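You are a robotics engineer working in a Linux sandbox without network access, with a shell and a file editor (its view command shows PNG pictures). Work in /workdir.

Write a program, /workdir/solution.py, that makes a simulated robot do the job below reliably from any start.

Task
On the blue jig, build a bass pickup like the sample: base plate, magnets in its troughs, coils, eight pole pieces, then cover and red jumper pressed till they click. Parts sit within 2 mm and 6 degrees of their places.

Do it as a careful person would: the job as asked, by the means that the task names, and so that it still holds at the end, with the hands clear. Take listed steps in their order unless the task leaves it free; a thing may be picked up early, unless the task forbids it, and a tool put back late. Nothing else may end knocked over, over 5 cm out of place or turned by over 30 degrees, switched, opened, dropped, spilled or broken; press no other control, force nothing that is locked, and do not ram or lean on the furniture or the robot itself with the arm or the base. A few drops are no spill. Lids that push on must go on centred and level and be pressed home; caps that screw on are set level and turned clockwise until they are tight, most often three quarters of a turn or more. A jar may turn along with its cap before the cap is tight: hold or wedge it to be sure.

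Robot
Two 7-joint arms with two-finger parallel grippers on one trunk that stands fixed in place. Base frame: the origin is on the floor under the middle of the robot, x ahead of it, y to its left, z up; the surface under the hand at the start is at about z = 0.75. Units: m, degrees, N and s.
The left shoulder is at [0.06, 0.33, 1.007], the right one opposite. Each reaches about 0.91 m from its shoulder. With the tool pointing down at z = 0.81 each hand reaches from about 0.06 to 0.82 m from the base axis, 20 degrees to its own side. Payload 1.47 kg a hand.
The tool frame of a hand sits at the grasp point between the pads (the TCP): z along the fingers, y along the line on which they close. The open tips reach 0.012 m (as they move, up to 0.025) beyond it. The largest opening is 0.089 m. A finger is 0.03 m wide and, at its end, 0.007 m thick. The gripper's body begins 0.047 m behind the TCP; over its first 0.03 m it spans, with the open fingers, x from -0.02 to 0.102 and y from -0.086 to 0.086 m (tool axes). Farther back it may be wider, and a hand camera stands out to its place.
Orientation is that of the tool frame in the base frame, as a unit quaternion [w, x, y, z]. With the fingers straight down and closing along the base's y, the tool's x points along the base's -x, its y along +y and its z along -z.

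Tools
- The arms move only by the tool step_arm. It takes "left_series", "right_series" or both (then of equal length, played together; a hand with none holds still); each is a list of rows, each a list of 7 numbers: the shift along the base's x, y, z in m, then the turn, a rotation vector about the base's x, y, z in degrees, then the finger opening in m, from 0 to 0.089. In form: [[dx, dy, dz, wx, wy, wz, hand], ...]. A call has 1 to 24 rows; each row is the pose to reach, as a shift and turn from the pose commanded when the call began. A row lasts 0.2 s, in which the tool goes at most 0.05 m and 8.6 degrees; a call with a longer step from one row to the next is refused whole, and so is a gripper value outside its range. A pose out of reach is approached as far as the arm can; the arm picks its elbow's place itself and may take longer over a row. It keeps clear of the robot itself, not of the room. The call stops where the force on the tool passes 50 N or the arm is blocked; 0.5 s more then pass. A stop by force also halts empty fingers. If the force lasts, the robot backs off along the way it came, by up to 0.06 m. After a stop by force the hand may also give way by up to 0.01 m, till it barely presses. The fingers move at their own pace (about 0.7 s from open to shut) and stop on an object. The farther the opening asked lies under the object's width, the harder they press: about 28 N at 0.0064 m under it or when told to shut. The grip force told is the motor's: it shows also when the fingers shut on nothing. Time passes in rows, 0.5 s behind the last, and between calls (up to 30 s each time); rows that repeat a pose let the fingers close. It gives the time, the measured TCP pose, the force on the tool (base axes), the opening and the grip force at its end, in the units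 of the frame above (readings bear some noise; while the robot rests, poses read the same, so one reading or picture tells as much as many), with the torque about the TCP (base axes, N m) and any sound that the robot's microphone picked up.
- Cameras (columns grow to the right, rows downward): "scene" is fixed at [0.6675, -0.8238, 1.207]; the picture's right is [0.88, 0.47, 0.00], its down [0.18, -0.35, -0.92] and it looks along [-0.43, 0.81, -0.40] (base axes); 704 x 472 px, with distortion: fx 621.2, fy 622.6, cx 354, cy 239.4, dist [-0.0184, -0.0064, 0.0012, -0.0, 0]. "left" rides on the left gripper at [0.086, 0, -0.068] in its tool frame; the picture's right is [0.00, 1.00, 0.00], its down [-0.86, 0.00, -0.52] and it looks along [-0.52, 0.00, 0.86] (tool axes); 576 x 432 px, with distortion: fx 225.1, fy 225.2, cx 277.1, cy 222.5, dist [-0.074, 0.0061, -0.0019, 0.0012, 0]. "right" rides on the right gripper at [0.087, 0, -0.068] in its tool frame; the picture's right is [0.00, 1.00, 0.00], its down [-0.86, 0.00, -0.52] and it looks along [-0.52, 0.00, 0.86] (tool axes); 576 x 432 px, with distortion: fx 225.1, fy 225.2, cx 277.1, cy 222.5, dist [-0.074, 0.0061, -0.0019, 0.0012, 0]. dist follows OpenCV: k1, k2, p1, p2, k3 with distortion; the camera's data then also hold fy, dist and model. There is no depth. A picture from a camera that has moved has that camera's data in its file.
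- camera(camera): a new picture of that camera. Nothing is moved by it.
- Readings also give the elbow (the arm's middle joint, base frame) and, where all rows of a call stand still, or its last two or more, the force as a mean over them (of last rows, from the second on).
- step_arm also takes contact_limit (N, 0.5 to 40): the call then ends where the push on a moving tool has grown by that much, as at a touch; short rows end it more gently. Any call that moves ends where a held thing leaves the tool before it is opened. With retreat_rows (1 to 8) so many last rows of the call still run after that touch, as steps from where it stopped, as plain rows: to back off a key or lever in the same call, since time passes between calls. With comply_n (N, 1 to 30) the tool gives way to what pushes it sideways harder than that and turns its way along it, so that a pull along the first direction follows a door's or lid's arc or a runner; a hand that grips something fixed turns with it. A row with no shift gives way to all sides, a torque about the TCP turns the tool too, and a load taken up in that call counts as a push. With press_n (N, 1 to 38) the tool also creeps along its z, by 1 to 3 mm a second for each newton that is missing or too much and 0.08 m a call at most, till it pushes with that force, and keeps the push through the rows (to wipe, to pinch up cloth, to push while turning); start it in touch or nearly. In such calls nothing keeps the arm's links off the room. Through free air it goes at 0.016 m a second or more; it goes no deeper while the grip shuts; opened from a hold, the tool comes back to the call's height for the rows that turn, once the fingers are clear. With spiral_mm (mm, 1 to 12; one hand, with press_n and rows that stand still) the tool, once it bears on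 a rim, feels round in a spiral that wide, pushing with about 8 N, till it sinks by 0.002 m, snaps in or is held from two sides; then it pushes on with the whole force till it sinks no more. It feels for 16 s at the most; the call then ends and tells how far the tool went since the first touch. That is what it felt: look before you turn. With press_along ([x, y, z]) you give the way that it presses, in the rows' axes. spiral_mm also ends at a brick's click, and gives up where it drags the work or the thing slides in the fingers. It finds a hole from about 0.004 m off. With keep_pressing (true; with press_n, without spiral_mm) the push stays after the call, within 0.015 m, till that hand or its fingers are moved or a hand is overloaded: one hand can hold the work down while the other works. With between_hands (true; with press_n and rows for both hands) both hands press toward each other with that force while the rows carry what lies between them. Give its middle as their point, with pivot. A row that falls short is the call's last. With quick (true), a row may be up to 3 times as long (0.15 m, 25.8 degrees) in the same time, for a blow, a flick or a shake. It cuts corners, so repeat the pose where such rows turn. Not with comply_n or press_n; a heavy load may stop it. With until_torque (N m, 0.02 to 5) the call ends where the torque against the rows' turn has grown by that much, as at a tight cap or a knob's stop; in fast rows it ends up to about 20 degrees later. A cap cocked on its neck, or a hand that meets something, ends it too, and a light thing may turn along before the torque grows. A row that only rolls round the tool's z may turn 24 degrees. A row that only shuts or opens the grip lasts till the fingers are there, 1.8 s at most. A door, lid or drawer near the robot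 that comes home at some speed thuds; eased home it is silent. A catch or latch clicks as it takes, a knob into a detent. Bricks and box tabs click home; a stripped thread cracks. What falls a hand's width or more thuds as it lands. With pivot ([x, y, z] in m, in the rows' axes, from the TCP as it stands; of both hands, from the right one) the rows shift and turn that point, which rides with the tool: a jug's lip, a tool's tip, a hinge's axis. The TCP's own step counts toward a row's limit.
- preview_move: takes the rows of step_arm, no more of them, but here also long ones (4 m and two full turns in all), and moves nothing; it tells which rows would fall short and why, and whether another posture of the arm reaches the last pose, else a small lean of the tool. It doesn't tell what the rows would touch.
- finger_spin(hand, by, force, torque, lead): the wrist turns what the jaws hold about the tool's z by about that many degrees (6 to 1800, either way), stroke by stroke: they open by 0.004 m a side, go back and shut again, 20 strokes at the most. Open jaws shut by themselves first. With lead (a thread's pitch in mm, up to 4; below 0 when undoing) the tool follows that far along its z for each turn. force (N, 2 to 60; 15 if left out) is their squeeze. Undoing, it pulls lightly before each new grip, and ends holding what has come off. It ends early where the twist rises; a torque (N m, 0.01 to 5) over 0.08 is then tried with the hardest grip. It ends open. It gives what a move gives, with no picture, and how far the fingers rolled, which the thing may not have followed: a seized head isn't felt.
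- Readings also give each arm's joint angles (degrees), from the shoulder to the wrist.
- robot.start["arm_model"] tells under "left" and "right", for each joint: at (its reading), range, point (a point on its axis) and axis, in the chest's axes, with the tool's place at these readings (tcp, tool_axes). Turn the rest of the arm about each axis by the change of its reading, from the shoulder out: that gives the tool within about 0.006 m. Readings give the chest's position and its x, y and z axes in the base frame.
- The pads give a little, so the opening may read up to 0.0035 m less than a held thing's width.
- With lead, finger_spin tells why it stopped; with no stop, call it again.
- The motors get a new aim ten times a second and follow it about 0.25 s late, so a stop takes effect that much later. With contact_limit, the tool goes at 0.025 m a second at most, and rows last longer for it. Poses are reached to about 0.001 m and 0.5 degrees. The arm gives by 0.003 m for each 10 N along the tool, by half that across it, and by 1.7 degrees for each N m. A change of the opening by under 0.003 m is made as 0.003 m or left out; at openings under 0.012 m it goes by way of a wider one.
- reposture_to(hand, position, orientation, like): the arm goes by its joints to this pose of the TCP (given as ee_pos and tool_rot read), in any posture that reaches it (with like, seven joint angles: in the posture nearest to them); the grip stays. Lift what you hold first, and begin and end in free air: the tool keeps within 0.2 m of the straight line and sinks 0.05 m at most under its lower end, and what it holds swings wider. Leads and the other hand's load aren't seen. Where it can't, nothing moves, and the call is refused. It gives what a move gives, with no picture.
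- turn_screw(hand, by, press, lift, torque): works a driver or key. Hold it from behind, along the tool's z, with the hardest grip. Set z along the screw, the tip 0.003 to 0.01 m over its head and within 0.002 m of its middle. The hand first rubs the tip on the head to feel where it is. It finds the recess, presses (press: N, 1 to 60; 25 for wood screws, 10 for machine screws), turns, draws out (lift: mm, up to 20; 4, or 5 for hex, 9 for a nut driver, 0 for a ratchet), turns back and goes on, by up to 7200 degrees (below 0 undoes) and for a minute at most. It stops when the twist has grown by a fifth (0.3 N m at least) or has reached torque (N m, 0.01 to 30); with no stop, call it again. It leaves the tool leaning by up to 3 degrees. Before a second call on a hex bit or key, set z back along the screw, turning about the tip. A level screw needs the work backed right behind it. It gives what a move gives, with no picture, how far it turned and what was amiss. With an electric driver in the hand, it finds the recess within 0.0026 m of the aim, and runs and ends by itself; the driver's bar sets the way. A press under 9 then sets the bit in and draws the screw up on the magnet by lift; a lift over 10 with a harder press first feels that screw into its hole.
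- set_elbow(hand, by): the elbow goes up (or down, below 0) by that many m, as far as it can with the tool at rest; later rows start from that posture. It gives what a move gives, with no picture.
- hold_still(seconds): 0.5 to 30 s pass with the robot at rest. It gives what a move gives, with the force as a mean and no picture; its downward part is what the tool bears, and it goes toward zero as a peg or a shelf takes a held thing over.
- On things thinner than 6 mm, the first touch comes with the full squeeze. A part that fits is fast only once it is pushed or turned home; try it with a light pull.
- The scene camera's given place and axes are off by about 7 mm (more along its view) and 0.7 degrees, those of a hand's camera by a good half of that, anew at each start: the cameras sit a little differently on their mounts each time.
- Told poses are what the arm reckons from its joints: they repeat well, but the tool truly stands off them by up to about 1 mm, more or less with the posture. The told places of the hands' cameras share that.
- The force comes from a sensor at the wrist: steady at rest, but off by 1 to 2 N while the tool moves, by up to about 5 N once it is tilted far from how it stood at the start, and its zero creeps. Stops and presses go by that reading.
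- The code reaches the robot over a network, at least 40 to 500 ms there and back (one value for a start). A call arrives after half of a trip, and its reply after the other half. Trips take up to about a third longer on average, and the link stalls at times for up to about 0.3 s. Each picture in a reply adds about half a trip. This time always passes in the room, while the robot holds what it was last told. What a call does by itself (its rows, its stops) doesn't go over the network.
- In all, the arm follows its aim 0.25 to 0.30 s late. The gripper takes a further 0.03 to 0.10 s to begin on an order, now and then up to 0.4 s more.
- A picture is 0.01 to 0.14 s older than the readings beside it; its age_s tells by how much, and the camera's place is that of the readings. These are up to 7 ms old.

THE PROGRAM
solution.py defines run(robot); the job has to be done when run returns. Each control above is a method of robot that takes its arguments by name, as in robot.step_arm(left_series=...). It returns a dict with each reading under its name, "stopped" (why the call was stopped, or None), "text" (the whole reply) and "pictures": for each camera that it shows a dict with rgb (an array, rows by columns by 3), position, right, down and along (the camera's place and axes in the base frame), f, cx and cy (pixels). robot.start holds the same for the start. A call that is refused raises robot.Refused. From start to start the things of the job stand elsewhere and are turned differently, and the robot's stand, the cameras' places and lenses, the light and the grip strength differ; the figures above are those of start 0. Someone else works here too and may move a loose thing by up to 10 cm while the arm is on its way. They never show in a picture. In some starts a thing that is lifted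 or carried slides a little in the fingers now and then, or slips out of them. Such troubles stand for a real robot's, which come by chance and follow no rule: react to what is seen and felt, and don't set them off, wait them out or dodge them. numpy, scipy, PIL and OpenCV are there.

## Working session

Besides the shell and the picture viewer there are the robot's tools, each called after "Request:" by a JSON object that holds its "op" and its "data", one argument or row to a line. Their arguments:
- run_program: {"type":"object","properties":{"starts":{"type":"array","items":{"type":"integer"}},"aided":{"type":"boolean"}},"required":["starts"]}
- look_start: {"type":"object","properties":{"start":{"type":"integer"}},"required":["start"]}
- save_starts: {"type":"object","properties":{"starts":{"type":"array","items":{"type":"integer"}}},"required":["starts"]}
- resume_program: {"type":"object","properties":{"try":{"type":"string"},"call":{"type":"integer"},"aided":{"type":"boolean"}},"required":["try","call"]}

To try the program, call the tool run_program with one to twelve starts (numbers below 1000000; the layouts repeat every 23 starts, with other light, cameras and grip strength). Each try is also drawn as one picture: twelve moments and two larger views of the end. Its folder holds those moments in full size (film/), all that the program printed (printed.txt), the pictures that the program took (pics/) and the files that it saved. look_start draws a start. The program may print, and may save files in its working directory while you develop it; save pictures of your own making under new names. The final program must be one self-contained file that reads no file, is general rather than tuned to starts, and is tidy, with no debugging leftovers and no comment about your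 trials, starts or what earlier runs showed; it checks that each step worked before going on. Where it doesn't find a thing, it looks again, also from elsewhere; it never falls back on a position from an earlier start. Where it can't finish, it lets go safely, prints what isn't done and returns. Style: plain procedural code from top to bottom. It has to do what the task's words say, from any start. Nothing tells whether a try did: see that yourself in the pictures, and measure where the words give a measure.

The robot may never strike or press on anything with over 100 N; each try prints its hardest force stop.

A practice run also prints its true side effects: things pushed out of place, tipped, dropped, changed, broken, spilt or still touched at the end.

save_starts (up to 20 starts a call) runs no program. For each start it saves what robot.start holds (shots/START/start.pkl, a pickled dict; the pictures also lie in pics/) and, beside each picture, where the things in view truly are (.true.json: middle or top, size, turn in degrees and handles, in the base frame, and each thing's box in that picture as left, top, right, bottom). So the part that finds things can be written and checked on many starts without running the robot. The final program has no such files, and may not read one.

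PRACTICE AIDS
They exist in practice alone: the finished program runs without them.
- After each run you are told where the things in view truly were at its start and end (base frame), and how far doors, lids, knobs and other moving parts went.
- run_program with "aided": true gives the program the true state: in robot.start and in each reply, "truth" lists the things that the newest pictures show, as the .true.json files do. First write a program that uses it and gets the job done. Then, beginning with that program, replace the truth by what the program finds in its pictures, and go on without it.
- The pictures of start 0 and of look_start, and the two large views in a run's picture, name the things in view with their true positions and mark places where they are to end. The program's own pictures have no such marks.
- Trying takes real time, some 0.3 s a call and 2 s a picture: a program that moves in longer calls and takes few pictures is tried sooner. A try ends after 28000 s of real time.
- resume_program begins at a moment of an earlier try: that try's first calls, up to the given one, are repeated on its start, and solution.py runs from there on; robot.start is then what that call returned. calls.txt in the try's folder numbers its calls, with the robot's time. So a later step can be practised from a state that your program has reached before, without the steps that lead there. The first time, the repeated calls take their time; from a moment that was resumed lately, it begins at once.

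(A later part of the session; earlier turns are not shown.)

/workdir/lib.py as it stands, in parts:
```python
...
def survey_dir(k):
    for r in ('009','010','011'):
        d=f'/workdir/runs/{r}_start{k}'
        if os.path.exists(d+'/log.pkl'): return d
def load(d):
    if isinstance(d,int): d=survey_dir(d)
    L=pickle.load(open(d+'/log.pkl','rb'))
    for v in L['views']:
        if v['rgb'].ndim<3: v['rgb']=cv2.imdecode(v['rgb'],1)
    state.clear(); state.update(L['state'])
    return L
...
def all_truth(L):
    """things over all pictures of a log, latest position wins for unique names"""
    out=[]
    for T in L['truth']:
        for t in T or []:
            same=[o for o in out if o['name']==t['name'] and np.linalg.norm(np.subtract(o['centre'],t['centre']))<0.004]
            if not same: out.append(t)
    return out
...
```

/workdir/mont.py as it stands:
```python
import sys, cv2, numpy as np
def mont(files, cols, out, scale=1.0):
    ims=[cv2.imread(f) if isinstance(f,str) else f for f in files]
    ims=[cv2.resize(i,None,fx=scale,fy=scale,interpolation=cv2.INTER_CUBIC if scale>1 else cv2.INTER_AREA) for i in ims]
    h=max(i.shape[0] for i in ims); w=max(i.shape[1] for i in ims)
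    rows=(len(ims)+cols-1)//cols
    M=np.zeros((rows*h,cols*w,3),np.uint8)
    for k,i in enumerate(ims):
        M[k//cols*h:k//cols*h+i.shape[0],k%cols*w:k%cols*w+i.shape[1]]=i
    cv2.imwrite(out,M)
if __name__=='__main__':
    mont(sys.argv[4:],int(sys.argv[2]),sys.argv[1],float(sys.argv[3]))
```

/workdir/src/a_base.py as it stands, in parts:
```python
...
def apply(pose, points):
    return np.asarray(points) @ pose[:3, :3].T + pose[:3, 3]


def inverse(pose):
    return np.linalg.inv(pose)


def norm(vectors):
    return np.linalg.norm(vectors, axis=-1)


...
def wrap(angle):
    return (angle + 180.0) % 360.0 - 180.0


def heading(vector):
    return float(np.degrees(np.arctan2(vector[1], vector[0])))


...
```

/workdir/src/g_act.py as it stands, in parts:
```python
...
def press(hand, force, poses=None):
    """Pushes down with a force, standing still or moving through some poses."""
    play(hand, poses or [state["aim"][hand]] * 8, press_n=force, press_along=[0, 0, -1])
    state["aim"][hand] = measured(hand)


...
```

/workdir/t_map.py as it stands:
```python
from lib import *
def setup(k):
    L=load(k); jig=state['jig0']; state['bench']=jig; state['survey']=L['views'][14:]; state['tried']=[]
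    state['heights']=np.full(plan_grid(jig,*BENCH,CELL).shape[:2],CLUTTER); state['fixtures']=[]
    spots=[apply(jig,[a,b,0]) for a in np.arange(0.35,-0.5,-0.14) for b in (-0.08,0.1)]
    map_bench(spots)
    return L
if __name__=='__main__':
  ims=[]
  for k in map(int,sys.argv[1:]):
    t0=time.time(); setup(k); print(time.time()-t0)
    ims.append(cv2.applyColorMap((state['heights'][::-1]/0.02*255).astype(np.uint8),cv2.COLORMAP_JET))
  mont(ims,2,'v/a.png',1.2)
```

Request:
{"op": "resume_program", "data": {
  "try": "016_start0",
  "call": 399,
  "aided": true
}}

```text
start 0: the program ran to its end; ended at 901 s after 20 calls; force stops 1, the hardest at 50 N; side effects: bp pole2 is still touched; bp pole3 is still touched; bp pole4 is still touched; picture: runs/017_start0/film.png
truly, at the start (base frame, m): base plate middle [0.387, 0.413, 0.756], turned 81.0 degrees; magnet bar middle [0.432, 0.135, 0.764], turned -92.0 degrees; wound coil middle [0.527, 0.298, 0.756], turned -78.0 degrees; magnet bar middle [0.384, 0.134, 0.764], turned -87.0 degrees; wound coil middle [0.425, 0.241, 0.756], turned -176.0 degrees; pole piece middle [0.305, -0.096, 0.759], turned 104.0 degrees; pole piece middle [0.361, -0.374, 0.759], turned -117.0 degrees; pole piece middle [0.391, 0.06, 0.759], turned -154.0 degrees; pole piece middle [0.652, -0.154, 0.759], turned -129.0 degrees; pole piece middle [0.39, -0.129, 0.759], turned 106.0 degrees; pole piece middle [0.539, -0.091, 0.759], turned 91.0 degrees; pole piece middle [0.356, 0.063, 0.759], turned -21.0 degrees; pole piece middle [0.543, -0.037, 0.759], turned 125.0 degrees; pickup cover middle [0.46, -0.204, 0.759], turned -112.0 degrees; red jumper middle [0.312, 0.076, 0.756], turned 75.0 degrees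; cross screwdriver middle [0.595, 0.22, 0.765], turned -97.0 degrees
truly, at the end (base frame, m): base plate middle [0.466, -0.044, 0.772], turned -90.0 degrees; magnet bar middle [0.477, -0.044, 0.77], turned 90.0 degrees; wound coil middle [0.455, -0.044, 0.779], turned 90.0 degrees; magnet bar middle [0.455, -0.044, 0.77], turned -90.0 degrees; wound coil middle [0.476, -0.044, 0.78], turned 90.0 degrees; pole piece middle [0.455, -0.034, 0.782], turned -92.0 degrees; pole piece middle [0.476, -0.015, 0.782], turned 121.0 degrees; pole piece middle [0.476, -0.054, 0.782], turned 122.0 degrees; pole piece middle [0.476, -0.035, 0.782], turned 57.0 degrees; pole piece middle [0.455, -0.053, 0.782], turned -79.0 degrees; pole piece middle [0.455, -0.072, 0.782], turned -79.0 degrees; pole piece middle [0.477, -0.072, 0.782], turned -109.0 degrees; pole piece middle [0.455, -0.015, 0.782], turned -56.0 degrees; pickup cover middle [0.465, -0.044, 0.781], turned -89.0 degrees; red jumper middle [0.312, 0.076, 0.756], turned 75.0 degrees; blue jig middle [0.465, -0.045, 0.762], turned -90.0 degrees
adings are from after the stop); the commanded pose is now the measured one ['heard: pop', 'stops so far: 1, the hardest at 50 N', 'stopped in row 5 (right hand): the force on the tool passed its limit at 50 N (the readings are from after the stop); the commanded pose is now the measured one']
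  after t 876.9 pos [0.4659, -0.0432, 0.7939] F [-1.9, -1.1, 4.1] T [-0.05, 0.07, -0.04] gap 0.0484 grip 27.6 heard None stop None ['stops so far: 1, the hardest at 50 N']
    [('base plate', [0.466, -0.045, 0.772], [0.766, 0.778]), ('pickup cover', [0.466, -0.044, 0.781], [0.772, 0.79])]
open t 880.1 pos [0.4658, -0.0433, 0.794] F [0.0, 0.2, -0.3] T [-0.03, 0.0, -0.03] gap 0.0604 grip 0.1 heard None stop None ['stops so far: 1, the hardest at 50 N']
up t 882.2 pos [0.4659, -0.0432, 0.8325] F [0.3, 0.0, -0.5] T [0.0, 0.03, -0.04] gap 0.0604 grip 0.0 heard None stop None ['stops so far: 1, the hardest at 50 N']
    [('base plate', [0.466, -0.045, 0.772], [0.766, 0.778]), ('pickup cover', [0.466, -0.044, 0.781], [0.772, 0.79])]
shut t 885.1 pos [0.4658, -0.0433, 0.8324] F [0.2, 0.1, -0.4] T [-0.02, 0.02, -0.04] gap 0.0204 grip 0.1 heard None stop None ['stops so far: 1, the hardest at 50 N']
touch t 888.2 pos [0.4661, -0.0433, 0.816] F [-0.1, -0.3, 0.6] T [0.03, -0.02, -0.03] gap 0.0204 grip 0.0 heard None stop stopped in row 11 (right hand): the force on the tool changed by as much as was asked; the commanded pose now lies on the row's line, as far along as the tool got ['stops so far: 1, the hardest at 50 N', "stopped in row 11 (right hand): the force on the tool changed by as much as was asked; the commanded pose now lies on the row's line, as far along as the tool got"]
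top press 15 t 891.6 pos [0.4679, -0.0419, 0.8161] F [-3.1, -2.2, 13.8] T [-0.22, 0.19, -0.03] gap 0.0208 grip 2.1 heard None stop None ['stops so far: 1, the hardest at 50 N']
top press 25 t 894.9 pos [0.4684, -0.0416, 0.8159] F [-6.3, -5.3, 26.1] T [-0.31, 0.48, -0.02] gap 0.0216 grip 3.3 heard None stop None ['stops so far: 1, the hardest at 50 N']
top press 38 t 898.4 pos [0.4694, -0.0417, 0.8152] F [-10.5, -8.2, 37.5] T [-0.4, 0.76, 0.0] gap 0.0228 grip 6.0 heard None stop None ['stops so far: 1, the hardest at 50 N']
up t 900.2 pos [0.467, -0.0427, 0.8162] F [0.2, 1.1, 3.2] T [-0.01, 0.01, -0.05] gap 0.0204 grip 0.5 heard None stop None ['stops so far: 1, the hardest at 50 N']
    [('base plate', [0.466, -0.044, 0.772], [0.766, 0.778]), ('pickup cover', [0.465, -0.044, 0.781], [0.772, 0.79])]
```

```bash
cd /workdir && cut -c1-330 runs/017_start0/printed.txt | head -14
```

```text
start t 858.0 pos [0.4651, -0.0445, 0.7997] F [0.3, -0.1, 3.4] T [0.0, 0.09, -0.03] gap 0.0484 grip 27.6 heard None stop None []
    [('base plate', [0.465, -0.045, 0.772], [0.766, 0.778]), ('pickup cover', [0.465, -0.044, 0.781], [0.772, 0.79])]
press 12 t 862.0 pos [0.4656, -0.0444, 0.7995] F [-3.1, -2.5, 11.6] T [-0.05, 0.13, -0.03] gap 0.0484 grip 28.1 heard None stop None []
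  after t 863.6 pos [0.4657, -0.0444, 0.7996] F [-3.0, -2.5, 11.3] T [-0.04, 0.15, -0.03] gap 0.0484 grip 28.0 heard None stop None []
press 22 t 867.0 pos [0.465, -0.0448, 0.7984] F [-7.4, -5.6, 21.9] T [-0.12, 0.26, -0.05] gap 0.0484 grip 28.0 heard snap stop None ['heard: snap']
  after t 868.6 pos [0.4651, -0.0447, 0.7984] F [-7.2, -5.5, 21.7] T [-0.13, 0.27, -0.07] gap 0.0484 grip 27.4 heard None stop None []
press 30 t 872.0 pos [0.4652, -0.0446, 0.7981] F [-10.6, -7.9, 29.8] T [-0.17, 0.36, -0.07] gap 0.0484 grip 27.8 heard None stop None []
  after t 873.5 pos [0.4652, -0.0446, 0.798] F [-10.5, -7.9, 29.6] T [-0.17, 0.37, -0.08] gap 0.0484 grip 28.4 heard None stop None []
press 38 t 875.4 pos [0.4661, -0.0434, 0.7933] F [-1.3, -0.6, 1.5] T [-0.05, 0.07, -0.03] gap 0.0484 grip 28.4 heard pop stop stopped in row 5 (right hand): the force on the tool passed its limit at 50 N (the readings are from after the stop); the commanded pose is now the measured one ['heard: pop', 'stops so far: 1, the hardes
  after t 876.9 pos [0.4659, -0.0432, 0.7939] F [-1.9, -1.1, 4.1] T [-0.05, 0.07, -0.04] gap 0.0484 grip 27.6 heard None stop None ['stops so far: 1, the hardest at 50 N']
    [('base plate', [0.466, -0.045, 0.772], [0.766, 0.778]), ('pickup cover', [0.466, -0.044, 0.781], [0.772, 0.79])]
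open t 880.1 pos [0.4658, -0.0433, 0.794] F [0.0, 0.2, -0.3] T [-0.03, 0.0, -0.03] gap 0.0604 grip 0.1 heard None stop None ['stops so far: 1, the hardest at 50 N']
up t 882.2 pos [0.4659, -0.0432, 0.8325] F [0.3, 0.0, -0.5] T [0.0, 0.03, -0.04] gap 0.0604 grip 0.0 heard None stop None ['stops so far: 1, the hardest at 50 N']
    [('base plate', [0.466, -0.045, 0.772], [0.766, 0.778]), ('pickup cover', [0.466, -0.044, 0.781], [0.772, 0.79])]
```

```bash
cd /workdir
grep -l "left the tool" runs/01*/trace.txt runs/01*/printed.txt 2>/dev/null; grep -h -B4 "left the tool" runs/013*/printed.txt runs/013*/trace.txt runs/014*/trace.txt 2>/dev/null | grep -v posture | cut -c1-220 | head -40
python3 - <<'E'
import pickle
s=pickle.load(open('shots/0/start.pkl','rb'))
for h in ('left','right'):
    m=s['arm_model'][h]
    print(h, {k:(v if k in('at','range','tcp','tool_axes') else '') for k,v in m.items()})
print(s['arm_model']['left']['point'], s['arm_model']['left']['axis'])
E
```

```text
runs/013_start0/trace.txt
runs/013_start11/trace.txt
runs/014_start0/trace.txt
runs/016_start0/trace.txt
 228 v40   fit pick 180 [-0.25 0.28 0.15|-0.0 0.1 0.0] 0.53
 233 v40   settle [0.41 0.40 0.51|0.2 0.0 0.3]
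 235 v40   lower left 0.54 F [ 0.   0.3 -0.2]
 239 v40 pick True gap 10.0 F [-0.1  0.3 -0.5]
 246 v40   play left  stopped in row 4 (left hand): the held thing left the tool; the commanded pose is now the measured one F [ 0.4  0.3 -0.2] 
--
 163 v33   fit pick 358 [0.10 0.13 0.55|-0.0 -0.4 0.1] 0.99
 168 v33   settle [-0.70 -0.58 -0.41|0.2 -0.0 0.1]
 171 v33   lower left -0.64 F [ 0.3  0.3 -0.1]
 174 v33 pick True gap 50.1 F [ 0.2  0.2 -1.5]
 178 v33   play left  stopped in row 17 (left hand): the held thing left the tool; the commanded pose is now the measured one F [0.4 0.4 0.1] 
--
 345 v59 inspect coil [528. 297. 750.] [527.9 296.5 751.2|0.0 0.0 102.3]
 345 v59 PLAN left direct tilt 0 skew 0 clash 0.0 
 351 v60   fit pick 174 [0.5 0.0 0.3|0.0 0.0 -0.0] 1.00
 356 v60   lower left -0.45  F [-0.1 -0.1 -0.3]
 360 v60   PLAY left  stopped in row 3 (left hand): the held thing left the tool; the commanded pose is now the  at [527.4 297.3 798.3] F [ 0.   0.1 -0.3] 
left {'at': [120.04, -31.23, -92.45, 104.54, -32.19, 76.25, -144.32], 'range': [[-175.0, 175.0], [-116.0, 118.0], [-175.0, 175.0], [-3.0, 181.0], [-175.0, 175.0], [-95.0, 178.0], [-175.0, 175.0]], 'point': '', 'axis': '', 'slides': '', 'tcp': [0.5516, 0.223, -0.0145], 'tool_axes': [[-1.0, -0.0008, -0.0009], [-0.0008, 1.0, -0.0013], [0.0009, -0.0013, -1.0]]}
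right {'at': [83.02, -27.7, -48.6, 117.82, -20.67, 81.86, -139.04], 'range': [[-175.0, 175.0], [-116.0, 118.0], [-175.0, 175.0], [-3.0, 181.0], [-175.0, 175.0], [-95.0, 178.0], [-175.0, 175.0]], 'point': '', 'axis': '', 'slides': '', 'tcp': [0.4256, -0.1815, 0.0522], 'tool_axes': [[-1.0, 0.0001, -0.0008], [0.0001, 1.0, -0.0004], [0.0008, -0.0004, -1.0]]}
[[0.06, 0.33, 0.0], [0.06, 0.33, 0.0], [0.1361, 0.4615, 0.2505], [0.1824, 0.4369, 0.2494], [0.4896, 0.2676, 0.2322], [0.4896, 0.2676, 0.2322], [0.5514, 0.2231, 0.1353]] [[0.0, 0.0, -1.0], [0.8657, -0.5006, 0.0], [-0.2596, -0.4489, -0.855], [0.3907, 0.7609, -0.5181], [-0.7897, 0.5662, 0.2362], [0.5826, 0.8127, -0.0005], [-0.0009, 0.0013, 1.0]]
```

```bash
cd /workdir && for s in 9 17 2; do echo == $s; grep -E "at its end" runs/016_start$s/trace.txt | head -3 | cut -c1-420; done; grep posture runs/016_start9/trace.txt | head -5; grep -c posture runs/016_start*/trace.txt; python3 - <<'E'
import pickle
for r in ('016_start9','016_start17','016_start2'):
    L=pickle.load(open(f'/workdir/runs/{r}/log.pkl','rb'))
    for keys,t in L['texts']:
        if 'its end' in t:
            print(r, [l for l in t.splitlines() if 'joint' in l or 'elbow' in l or 'ee_pos' in l or 'tool_rot' in l or 'stopped' in l]); break
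E
```

```text
== 9
 671 v102   PLAY right  fell short at [656.6  -5.6 839.6] F [ 1.8  0.2 -0.1] right hand out of reach, approached as far as the arm can: row 3 (row 3: joint 1 at its end (1 is at the shoulder); short by 0.004 m and 2.0 degrees)
 714 v105   PLAY right  fell short at [657.9  -3.7 838.9] F [1.2 0.4 0.4] right hand out of reach, approached as far as the arm can: row 4 (row 4: joint 1 at its end (1 is at the shoulder); short by 0.012 m and 7.0 degrees)
 834 v118   PLAY right  fell short at [639.2  34.6 840. ] F [ 1.3  0.  -0.4] right hand out of reach, approached as far as the arm can: row 1 (row 1: joint 1 at its end (1 is at the shoulder); short by 0.005 m and 6.0 degrees)
== 17
 390 v57   PLAY left  fell short at [663.1   9.  833.2] F [0.1 0.  0. ] left hand out of reach, approached as far as the arm can: row 18 (row 18: joint 1 at its end (1 is at the shoulder); short by 0.006 m and 5.0 degrees)
 421 v60   PLAY left  fell short at [656.6   4.4 833.2] F [ 0.1 -0.3  1. ] left hand out of reach, approached as far as the arm can: row 6 (row 6: joint 1 at its end (1 is at the shoulder); short by 0.004 m and 2.0 degrees)
== 2
 715 v122   PLAY left  fell short at [492.  519.  836.2] F [-0.2  0.1  1.2] left hand out of reach, approached as far as the arm can: row 6 (row 6: joint 6, 7 at its end (1 is at the shoulder); short by 0.006 m and 4.0 degrees)
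 746 v125   PLAY left  fell short at [499.6 519.7 835.9] F [-0.2  0.1  1.1] left hand out of reach, approached as far as the arm can: row 6 (row 6: joint 6, 7 at its end (1 is at the shoulder); short by 0.009 m and 5.0 degrees)
 777 v128   PLAY left  fell short at [498.  518.9 836.7] F [-0.2 -0.1  0.9] left hand out of reach, approached as far as the arm can: row 6 (row 6: joint 6, 7 at its end (1 is at the shoulder); short by 0.009 m and 5.0 degrees)
runs/016_start0/trace.txt:0
runs/016_start11/trace.txt:0
runs/016_start15/trace.txt:0
runs/016_start17/trace.txt:0
runs/016_start2/trace.txt:57
runs/016_start9/trace.txt:0
016_start9 ['left_ee_pos: [0.3297, 0.5298, 0.985]', 'left_tool_rot: [0.0, 0.95, 0.313, 0.002]', 'left_joint angles: [-62.5, -29.6, 22.2, 139.5, 11.7, 68.4, -10.8]', 'left_elbow: [0.03, 0.23, 1.286]', 'right_ee_pos: [0.6566, -0.0056, 0.8396]', 'right_tool_rot: [-0.002, 0.832, 0.555, 0.0]', 'right_joint angles: [175.3, -81.1, -90.6, 59.1, -81.9, 94.0, -12.8]', 'right_elbow: [0.3531, -0.3019, 1.052]', 'right hand out of reach, approached as far as the arm can: row 3 (row 3: joint 1 at its end (1 is at the shoulder); short by 0.004 m and 2.0 degrees)', "right joints allow a turn about the tool's z of: [180.0, -160.0]"]
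016_start17 ['left_ee_pos: [0.6631, 0.009, 0.8332]', 'left_tool_rot: [0.001, 0.963, -0.27, 0.002]', 'left_joint angles: [175.5, -81.5, -91.4, 58.0, -82.1, 93.1, 22.4]', 'left_elbow: [0.353, 0.2999, 1.049]', 'left hand out of reach, approached as far as the arm can: row 18 (row 18: joint 1 at its end (1 is at the shoulder); short by 0.006 m and 5.0 degrees)', 'right_ee_pos: [0.3303, -0.5302, 0.9855]', 'right_tool_rot: [0.001, 0.95, -0.311, 0.002]', 'right_joint angles: [5.3, -34.0, -35.1, 138.9, -20.0, 70.8, 18.1]', 'right_elbow: [-0.065, -0.372, 1.2739]', "left joints allow a turn about the tool's z of: [190.0, -150.0]"]
016_start2 ['left_ee_pos: [0.492, 0.519, 0.8362]', 'left_tool_rot: [-0.002, 0.978, -0.207, 0.0]', 'left_joint angles: [113.3, -83.2, -84.9, 94.5, 97.0, -94.6, -175.6]', 'left_elbow: [0.2228, 0.5761, 1.046]', 'left hand out of reach, approached as far as the arm can: row 6 (row 6: joint 6, 7 at its end (1 is at the shoulder); short by 0.006 m and 4.0 degrees)', 'right_ee_pos: [0.3298, -0.5303, 0.9869]', 'right_tool_rot: [-0.001, 0.949, -0.314, -0.002]', 'right_joint angles: [-37.4, -26.9, 0.7, 139.2, 0.3, 67.9, -0.3]', 'right_elbow: [-0.0079, -0.2772, 1.2921]', "left joints allow a turn about the tool's z of: [0.0, -360.0]"]
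```

```bash
cd /workdir && grep -A5 "inspect coil" runs/016_start11/trace.txt | grep -v "refine\|fit \|^--" | cut -c1-150 | head -24; grep -A5 "inspect coil" runs/016_start9/trace.txt | grep -v "refine\|fit \|^--" | cut -c1-150 | head -20; for s in 0 2; do grep -A5 "inspect coil" runs/016_start$s/trace.txt | grep -v "refine\|fit \|^--" | cut -c1-150 | tail -4; done
python3 - <<'E'
from lib import *
for k in range(23):
    L=pickle.load(open(survey_dir(k)+'/log.pkl','rb')); S=L['state']
    j=S.get('bench', None)
    if j is None: j=S['jig']['left']
    out=[]
    for p in ([0.51,0.33,0],[0.51,-0.33,0],[0.37,0.64,0],[0.37,-0.64,0],[0.33,0.53,0],[0.33,-0.53,0]):
        out.append(np.round(apply(inverse(j),p)[:2],2).tolist())
    print(k, np.round(j[:2,3],2), round(heading(j[:3,0])), out)
E
```

```text
 339 v56 inspect coil [534. 400. 750.] [533.5 400.7 750.9|-0.0 0.0 0.8]
 339 v56 PLAN left direct tilt 0 skew 0 clash 0.0 
 347 v57   lower left 0.08  z 778.60 F [-0.2  0.2  0.3]
 350 v57 pick True [0.2 0.0 -0.1|-0.0 -0.2 -0.0] gap 21.2 F [-0.1  0.2 -0.8]
 374 v62 inspect coil [580. 281. 750.] [580.6 280.3 750.8|2.6 0.4 14.4]
 374 v62 PLAN left direct tilt 0 skew 0 clash 0.0 
 381 v63   lower left 0.42  z 786.40 F [-0.2  0.3 -0.1]
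 383 v63 pick False None gap 0.0 F [-0.2  0.1  2.7]
 392 v65 inspect coil [581. 280. 751.] [579.6 288.5 750.5|2.8 0.4 13.7]
 392 v65 PLAN left direct tilt 0 skew 0 clash 0.0 
 399 v66   lower left 0.22  z 785.90 F [-0.4 -0.3  0.2]
 401 v66 pick False None gap 0.0 F [-0.7 -0.1  3.6]
 410 v68 inspect coil [580. 289. 750.] [580.2 295.7 750.7|2.7 0.4 18.7]
 410 v68 PLAN left direct tilt 0 skew 0 clash 0.0 
 417 v69   lower left -0.25  z 785.70 F [-0.1  0.1  0.3]
 419 v69 pick False None gap 0.0 F [-0.4 -0.2  3.8]
 428 v71 inspect coil [580. 296. 751.] [573.8 317.9 750.5|2.8 0.8 21.9]
 428 v71 PLAN left direct tilt 0 skew 0 clash 0.0 
 436 v72   lower left -0.29  z 785.40 F [-0.2  0.   0.3]
 438 v72 pick False None gap 0.0 F [-1.  -0.3  4. ]
 446 v74 inspect coil [574. 318. 750.] [572.7 324.8 750.5|3.0 0.8 24.8]
 446 v74 PLAN left direct tilt 0 skew 0 clash 0.0 
 454 v75   lower left 0.22  z 785.90 F [-0.3 -0.2  0.5]
 456 v75 pick False None gap 0.0 F [-0.4  0.4  3.5]
 295 v48 inspect coil [619. 459. 750.] [620.4 459.0 750.5|0.0 0.0 127.7]
 295 v48 PLAN left direct tilt 0 skew 0 clash 0.0 
 305 v49   lower left -0.69  z 777.50 F [-0.4  0.   0.1]
 308 v49 pick True [-0.1 0.0 0.5|0.0 -0.2 -0.0] gap 21.2 F [-0.5  0.  -0.6]
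 387 v68 inspect coil [507. 434. 750.] [507.1 434.4 750.4|0.0 0.0 49.6]
 387 v68 PLAN left direct tilt 0 skew 0 clash 3.0 
 395 v69   lower left 0.57  z 786.30 F [-0.1  0.   0.2]
 397 v69 pick False None gap 0.0 F [-0.3  0.   2.9]
 406 v71 inspect coil [507. 434. 750.] [498.1 442.6 750.5|0.0 0.0 49.6]
 406 v71 PLAN left fetch tilt 0 skew 0 clash 4.0 [-333. -136.   27.]
 417 v72   lower left -0.10  z 777.10 F [-0.3  0.   0.5]
 420 v72 pick True [-0.0 -0.0 0.0|0.0 -0.2 0.0] gap 21.2 F [-0.5  0.  -0.4]
 426 v72   lower left 3.50 touch z 777.10 F [-0.2  0.1  0.5]
 436 v74 inspect coil [522. 387. 750.] [523.6 387.2 750.4|0.0 0.0 59.9]
 436 v74 PLAN left direct tilt 0 skew 0 clash 0.0 
 444 v75   lower left 0.32  z 786.00 F [-0.5 -0.1  0.4]
 446 v75 pick False None gap 0.0 F [-0.3  0.4  3. ]
 456 v77 inspect coil [524. 387. 750.] [510.0 394.6 750.3|0.0 0.0 59.9]
 456 v77 PLAN left direct tilt 0 skew 0 clash 3.0 
 464 v78   lower left -0.03  z 785.60 F [-0.5 -0.1  0. ]
 406 v68 inspect coil [528. 297. 750.] [527.7 296.5 750.7|0.0 -0.0 102.2]
 406 v68 PLAN left direct tilt 0 skew 0 clash 0.0 
 416 v69   lower left -0.41  z 785.60 F [-0.2  0.  -0.6]
 420 v69 pick True [-0.3 0.0 -0.7|-0.0 0.0 -0.0] gap 21.1 F [ 0.  -0.1 -0.9]
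 306 v57 inspect coil [423. 738. 750.] [422.9 738.9 750.7|0.0 0.0 122.1]
 306 v57 PLAN left direct tilt 0 skew 0 clash 0.0 
 313 v58   lower left -0.33  z 785.70 F [0.  0.  0.7]
 316 v58 pick True [0.7 -0.0 0.1|0.0 0.0 -0.0] gap 21.3 F [ 0.1  0.4 -0.1]
0 [ 0.47 -0.05] -90 [[-0.38, 0.05], [0.28, 0.04], [-0.69, -0.09], [0.59, -0.1], [-0.58, -0.13], [0.48, -0.14]]
1 [ 0.61 -0.04] -135 [[-0.19, -0.34], [0.28, 0.13], [-0.31, -0.65], [0.6, 0.25], [-0.2, -0.61], [0.55, 0.14]]
2 [0.51 0.46] -90 [[0.13, -0.0], [0.79, -0.01], [-0.18, -0.14], [1.1, -0.15], [-0.07, -0.18], [0.99, -0.19]]
3 [ 0.65 -0.08] -135 [[-0.19, -0.39], [0.28, 0.08], [-0.31, -0.71], [0.6, 0.2], [-0.2, -0.66], [0.55, 0.09]]
4 [0.65 0.06] -135 [[-0.09, -0.29], [0.38, 0.18], [-0.21, -0.61], [0.7, 0.3], [-0.1, -0.56], [0.65, 0.19]]
5 [0.65 0.06] -135 [[-0.09, -0.29], [0.38, 0.18], [-0.21, -0.61], [0.7, 0.3], [-0.1, -0.56], [0.65, 0.19]]
6 [0.72 0.  ] -90 [[-0.32, -0.21], [0.34, -0.2], [-0.63, -0.35], [0.65, -0.34], [-0.52, -0.39], [0.54, -0.38]]
7 [ 0.62 -0.04] -135 [[-0.19, -0.34], [0.28, 0.13], [-0.31, -0.66], [0.6, 0.25], [-0.2, -0.61], [0.55, 0.14]]
8 [ 0.62 -0.11] -135 [[-0.24, -0.39], [0.23, 0.08], [-0.36, -0.71], [0.55, 0.2], [-0.25, -0.66], [0.5, 0.09]]
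9 [0.66 0.05] -90 [[-0.28, -0.15], [0.38, -0.16], [-0.59, -0.29], [0.69, -0.3], [-0.48, -0.33], [0.58, -0.34]]
10 [ 0.62 -0.04] -135 [[-0.19, -0.34], [0.28, 0.13], [-0.31, -0.66], [0.6, 0.25], [-0.2, -0.61], [0.55, 0.14]]
11 [0.67 0.05] -90 [[-0.28, -0.16], [0.38, -0.15], [-0.59, -0.3], [0.69, -0.29], [-0.48, -0.34], [0.58, -0.33]]
12 [0.69 0.03] -135 [[-0.09, -0.34], [0.38, 0.13], [-0.21, -0.66], [0.7, 0.25], [-0.1, -0.61], [0.65, 0.14]]
13 [ 0.69 -0.04] -135 [[-0.14, -0.39], [0.33, 0.08], [-0.26, -0.71], [0.65, 0.2], [-0.16, -0.66], [0.6, 0.09]]
14 [0.65 0.06] -135 [[-0.09, -0.29], [0.38, 0.18], [-0.21, -0.61], [0.7, 0.3], [-0.1, -0.56], [0.65, 0.19]]
15 [ 0.61 -0.04] -135 [[-0.19, -0.34], [0.28, 0.13], [-0.31, -0.66], [0.59, 0.25], [-0.2, -0.61], [0.55, 0.14]]
16 [ 0.61 -0.04] -136 [[-0.19, -0.34], [0.28, 0.13], [-0.3, -0.66], [0.59, 0.26], [-0.2, -0.61], [0.54, 0.15]]
17 [ 0.65 -0.08] -135 [[-0.19, -0.39], [0.28, 0.08], [-0.31, -0.71], [0.6, 0.2], [-0.2, -0.66], [0.55, 0.09]]
18 [ 0.66 -0.15] -90 [[-0.48, -0.16], [0.18, -0.15], [-0.79, -0.3], [0.49, -0.29], [-0.68, -0.34], [0.38, -0.33]]
19 [ 0.61 -0.04] -135 [[-0.19, -0.34], [0.28, 0.13], [-0.31, -0.66], [0.59, 0.25], [-0.2, -0.61], [0.55, 0.15]]
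20 [ 0.67 -0.15] -90 [[-0.47, -0.16], [0.19, -0.16], [-0.78, -0.3], [0.5, -0.29], [-0.67, -0.34], [0.39, -0.34]]
21 [ 0.72 -0.1 ] -90 [[-0.43, -0.21], [0.23, -0.21], [-0.74, -0.35], [0.54, -0.35], [-0.63, -0.39], [0.43, -0.39]]
22 [ 0.65 -0.01] -135 [[-0.14, -0.34], [0.33, 0.13], [-0.26, -0.66], [0.64, 0.25], [-0.15, -0.61], [0.6, 0.15]]
```

```bash
cd /workdir && for s in 0 2 9 11 17; do echo == $s; grep -B1 "PLACED" runs/016_start$s/trace.txt | grep "fit sighted" | cut -c1-110;  grep "PLACED.*None" runs/016_start$s/trace.txt; done; cat t_plan.py
```

```text
== 0
 247 v47   fit sighted 174 [-0.2 -0.1 -0.1|0.8 0.1 0.2] 1.00
 312 v54   fit sighted 180 [1.4 0.2 0.0|0.2 -0.2 0.1] 0.77
 357 v60   fit sighted 180 [0.6 0.4 -0.9|-0.2 0.2 -0.4] 0.77
 399 v66   fit sighted 174 [0.6 0.3 0.5|-1.1 0.3 -0.2] 0.95
 451 v72   fit sighted 174 [0.9 0.3 -0.5|-0.4 0.4 -0.3] 0.97
 872 v120   fit sighted 324 [0.8 1.3 0.7|-0.3 0.9 -0.4] 0.85
== 2
 145 v33   fit sighted 174 [0.1 -0.2 -0.1|0.5 0.2 -0.1] 0.97
 186 v39   fit sighted 180 [-0.6 -0.3 0.4|0.0 0.6 -0.1] 0.79
 237 v46   fit sighted 180 [-0.2 -0.8 -0.2|0.1 0.1 -0.8] 0.60
 301 v55   fit sighted 174 [-0.3 0.4 0.7|-0.6 -0.1 -0.2] 0.97
 343 v61   fit sighted 174 [0.2 0.8 0.7|-0.0 -0.2 0.2] 1.00
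 634 v110   fit sighted 324 [0.1 0.6 0.3|-0.5 -1.1 0.2] 0.54
== 9
 178 v33   fit sighted 174 [0.2 -0.5 0.2|0.9 -0.3 0.2] 1.00
 226 v39   fit sighted 180 [0.4 -0.4 0.6|0.0 -0.5 0.1] 1.00
 288 v46   fit sighted 180 [0.6 0.1 -0.7|0.0 -0.2 0.1] 0.80
 332 v52   fit sighted 174 [0.5 0.6 0.6|-1.5 -0.0 0.2] 0.94
 492 v81   fit sighted 174 [0.1 -0.1 -1.1|0.1 0.7 -0.1] 0.93
== 11
 172 v33   fit sighted 174 [-0.2 0.3 0.0|0.8 -0.5 0.1] 0.95
 218 v39   fit sighted 180 [0.8 -0.6 0.6|-0.0 -1.7 0.4] 0.91
 285 v48   fit sighted 180 [0.5 -0.9 -0.9|-0.1 0.6 0.3] 0.80
 333 v54   fit sighted 180 [0.7 -1.3 -1.0|0.0 -0.6 1.2] 0.68
 368 v60   fit sighted 174 [0.9 -0.3 1.4|-1.4 0.1 0.0] 0.84
 218 v39 PLACED magnet None
== 17
 277 v45   fit sighted 174 [-0.1 0.4 -0.2|0.6 0.1 0.1] 0.99
 360 v54   fit sighted 180 [-1.2 -1.1 2.2|-0.2 1.0 -0.5] 0.69
 479 v66   fit sighted 180 [-1.9 -0.6 2.6|-0.0 2.3 -0.8] 0.63
 479 v66 PLACED magnet None
from t_map import *
import lib
def jobs():
    return {'base plate':dict(part=PLATE,place=frame(z=0.015),floor=0.0),'magnet bar':dict(part=MAGNET,place=frame(0,0.011,0.0165),floor=0.002),
    'wound coil':dict(part=COIL,place=frame(0,0.0115,0.0215),floor=0.0095),'pole piece':dict(part=POLE,place=frame(-0.0285,0.0115,0.0215),floor=0.010),
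    'pickup cover':dict(part=COVER,place=frame(z=0.0185),floor=0.006),'red jumper':dict(part=JUMPER,place=frame(0.057,0.013,0.0175),floor=0.007,offset=0.008)}
def desc(plan,pose):
    if plan is None: return 'NONE!!'
    g=plan['grip']; t=np.degrees(np.arcsin(g[2,0])); sk=wrap(2*(heading(plan['take'][:3,1])-heading(g[:3,1])))/2
    c=clash(pose@plan['take'],plan['width'],plan['gap'])
    return plan['hand'][0].upper()+('' if plan['put'] is None else 'r' if plan.get('raises') else 'f')+('%d'%round(t) if abs(t)>1 else '')+('s%d'%round(sk) if abs(sk)>1 and plan['width']>0.013 else '')+('c%d'%c if c>3 else '')
if __name__=="__main__":
  pass
for k in ([] if __name__!="__main__" else map(int,sys.argv[1:]) if len(sys.argv)>1 else range(23)):
    L=setup(k); out=[]; t0=time.time(); state['busy']='left'
    T=all_truth(L); S=[t for t in T if t['name']=='mounted sample'][0]
    state['fixtures']=[]
    for name,job in jobs().items():
        if name=='magnet bar': state['fixtures']=[(PLATE,state['bench'],0.04)]
        job['grips']=final_grips(job); o=[]
        if not job['grips']: out.append('NOGRIP'); continue
        for t in [t for t in T if t['name']==name]:
            part=job['part']
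            if t['tilt']>45: part=LYING_POLE if part is POLE else LYING_JUMPER
            pose=frame(*t['centre'][:2],t['foot_top_z'][0],t['yaw'])
            if part is PLATE and t['tilt']>2:
                pose,sh=refine(PLATE,near_views(L['views'][14:],t['centre'],2),frame(*t['centre'][:2],TABLE+0.006,t['yaw']))
            carve(near_views(L['views'],t['centre'],3),pose[:3,3],0.1,without=body(part,pose,0.003))
            s=''
            for it in range(4):
                plan=choose(job,part,pose); s+=('>' if it else '')+desc(plan,pose)
                if plan is None or plan['put'] is None: break
                pose=level(plan['put']@inverse(plan['grip']))
                if plan.get('raises'): part=job['part']
            o.append(s)
        out.append(' '.join(o))
    print(k,' | '.join(out),'%.0fs'%(time.time()-t0),flush=True)
```

```bash
cd /workdir && cat runs/016_start15/trace.txt | grep -v "fit " | cut -c1-160; grep -v "fit " runs/016_start17/trace.txt | head -42 | cut -c1-160; python3 - <<'E'
from lib import *
for k in range(23):
    L=pickle.load(open(survey_dir(k)+'/log.pkl','rb')); S=L['state']
    T=all_truth(L); p=[t for t in T if t['name']=='base plate'][0]
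    d={h:round(float(norm(np.array(p['centre'][:2])-S['shoulder'][h][:2])),3) for h in HANDS}
    h=min(d,key=d.get); b=heading(np.array(p['centre'][:2])-S['shoulder'][h][:2])
    far=max((min(norm(np.array(t['centre'][:2])-S['shoulder'][h][:2]) for h in HANDS),t['name']) for t in T if t['name'] in('magnet bar','wound coil','pole piece','pickup cover','red jumper'))
    print(k,p['centre'],'tilt',p['tilt'],h,d[h],'axis-bearing',round(wrap(2*(p['yaw']-b))/2),'| farthest other %.3f %s'%far)
E
```

```text
 133 v27 SURVEY {}
 133 v27 SNAP 0 call 66
 143 v29   refine base plate [879.8 191.2 757.8|6.3 -3.3 59.6] 0.91
 143 v29 inspect base plate [880. 189. 754.] [879.8 191.2 757.8|6.3 -3.3 59.6]
 143 v29 PLAN none
 129 v27 SURVEY {}
 129 v27 SNAP 0 call 66
 137 v29   refine base plate [861.8 190.8 757.8|6.0 6.9 57.7] 0.94
 137 v29 inspect base plate [862. 190. 754.] [861.8 190.8 757.8|-8.1 7.0 -121.9]
 137 v29 PLAN left fetch tilt 54 skew -24 clash 0.0 [-6. -9. 42.]
 146 v30   lower left -0.31  z 784.10 F [-0.1  0.2  0.6]
 148 v30 pick False None gap 0.0 F [-0.1  0.2  0.4]
 159 v32   refine base plate [886.5 163.9 750.6|0.0 -0.0 51.4] 1.00
 159 v32 inspect base plate [862. 191. 758.] [886.5 163.9 750.6|0.0 0.0 -128.6]
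 159 v32 PLAN left fetch tilt 54 skew -24 clash 0.0 [-6. -9. 42.]
 169 v33   lower left 4.06 touch z 771.80 F [-0.5  0.5  1.5]
 172 v33 pick False None gap 0.0 F [-0.3 -1.2  5.9]
 183 v35   refine base plate [890.1 162.9 750.1|-0.0 -0.0 44.8] 1.00
 183 v35 inspect base plate [886. 164. 751.] [890.1 162.9 750.1|0.0 -0.0 -135.2]
 183 v35 PLAN left fetch tilt 54 skew -24 clash 0.0 [-6. -9. 42.]
 193 v36   lower left 4.23 touch z 771.60 F [-0.4  0.3  1.4]
 197 v36 pick False None gap 0.0 F [-1.4 -0.3  5.6]
 208 v38   refine base plate [899.0 149.4 750.7|0.0 -0.0 33.8] 1.00
 208 v38 inspect base plate [890. 163. 750.] [899.0 149.4 750.7|0.0 0.0 -146.2]
 208 v38 PLAN left fetch tilt 54 skew -12 clash 0.0 [ -2. -23.  42.]
 217 v39   lower left 4.29 touch z 774.40 F [0.  0.1 1.5]
 221 v39 pick True [0.5 0.0 -0.3|-0.0 -0.2 0.0] gap 51.1 F [ 0.1  0.  -0.9]
 229 v39   lower left 4.56 touch z 793.50 F [ 0.1 -0.5  1.2]
 244 v41   refine base plate [656.0 -73.5 765.4|-0.0 -0.0 159.7] 1.00
 244 v41 inspect base plate [657. -76. 750.] [656.0 -73.5 765.4|-0.0 -0.0 159.7]
 244 v41 PLAN right direct tilt 0 skew 0 clash 0.0 
 253 v42   lower left 3.44 touch z 786.30 F [0.  0.  0.5]
 257 v42 pick True [-0.5 0.0 -0.1|-0.0 -0.2 -0.0] gap 50.0 F [ 0.   0.2 -1.4]
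 261 v43   goal z 788.80 [-0.5 0.5 1.1|-0.0 0.1 -0.2]
 268 v43   lower left 0.70  z 788.50 F [0.4 0.2 1.3]
 268 v43 seat True
 277 v45 PLACED base plate [-0.1 0.4 0.0|0.0 0.0 0.1]
 277 v45 SNAP 1 call 145
 290 v47   refine magnet [719.9 83.7 762.3|0.0 -0.0 35.1] 0.98
 290 v47   refine magnet [690.2 121.6 762.2|0.0 -0.0 40.2] 0.89
 290 v47   refine magnet [690.1 121.7 762.0|-0.0 -0.0 40.2] 0.88
 290 v47 inspect magnet [722.  84. 762.] [719.9 83.7 762.3|0.0 -0.0 35.1]
 290 v47 PLAN left fetch tilt 0 skew 0 clash 0.0 [-80. -96.  26.]
 300 v48   lower left -0.72  z 788.00 F [-0.1 -0.1  0.4]
 302 v48 pick True [-0.2 -0.0 0.5|0.0 -0.1 0.0] gap 10.1 F [-0.1 -0.1  0. ]
 309 v48   lower left 3.02 touch z 776.40 F [ 0.2 -0.1  1. ]
 319 v50   refine magnet [640.7 42.1 749.8|0.0 0.0 14.6] 0.98
0 [0.387, 0.413, 0.756] tilt 0 left 0.337 axis-bearing 67 | farthest other 0.618 pole piece
1 [0.815, 0.139, 0.768] tilt 11 left 0.779 axis-bearing -36 | farthest other 0.775 wound coil
2 [0.549, 0.79, 0.756] tilt 0 left 0.672 axis-bearing 56 | farthest other 0.752 wound coil
3 [0.844, 0.2, 0.766] tilt 10 left 0.795 axis-bearing -1 | farthest other 0.787 wound coil
4 [0.839, 0.385, 0.764] tilt 7 left 0.781 axis-bearing -79 | farthest other 0.854 wound coil
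5 [0.814, 0.35, 0.767] tilt 9 left 0.754 axis-bearing -18 | farthest other 0.826 wound coil
6 [0.728, 0.427, 0.767] tilt 9 left 0.675 axis-bearing 52 | farthest other 0.717 pickup cover
7 [0.876, 0.23, 0.756] tilt 0 left 0.822 axis-bearing -65 | farthest other 0.793 wound coil
8 [0.798, 0.196, 0.764] tilt 7 left 0.75 axis-bearing 48 | farthest other 0.791 wound coil
9 [0.652, 0.333, 0.756] tilt 0 left 0.592 axis-bearing -1 | farthest other 0.614 pickup cover
10 [0.772, 0.3, 0.765] tilt 9 left 0.713 axis-bearing 88 | farthest other 0.819 wound coil
11 [0.677, 0.39, 0.756] tilt 0 left 0.62 axis-bearing 2 | farthest other 0.720 red jumper
12 [0.617, 0.153, 0.756] tilt 0 left 0.584 axis-bearing 63 | farthest other 0.853 wound coil
13 [0.883, 0.236, 0.763] tilt 8 left 0.828 axis-bearing -16 | farthest other 0.823 pole piece
14 [0.798, 0.212, 0.764] tilt 7 left 0.747 axis-bearing 54 | farthest other 0.852 wound coil
15 [0.88, 0.191, 0.764] tilt 7 left 0.832 axis-bearing 70 | farthest other 0.856 wound coil
16 [0.764, 0.271, 0.763] tilt 6 left 0.706 axis-bearing -24 | farthest other 0.825 wound coil
17 [0.862, 0.191, 0.763] tilt 9 left 0.814 axis-bearing 68 | farthest other 0.766 wound coil
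18 [0.636, 0.31, 0.756] tilt 0 left 0.576 axis-bearing -66 | farthest other 0.781 pole piece
19 [0.506, 0.045, 0.756] tilt 0 left 0.529 axis-bearing 79 | farthest other 0.840 wound coil
20 [0.578, 0.312, 0.756] tilt 0 left 0.518 axis-bearing -35 | farthest other 0.712 red jumper
21 [0.7, 0.365, 0.763] tilt 6 left 0.641 axis-bearing 50 | farthest other 0.799 pole piece
22 [0.928, 0.269, 0.756] tilt 0 left 0.87 axis-bearing 71 | farthest other 0.836 wound coil
```

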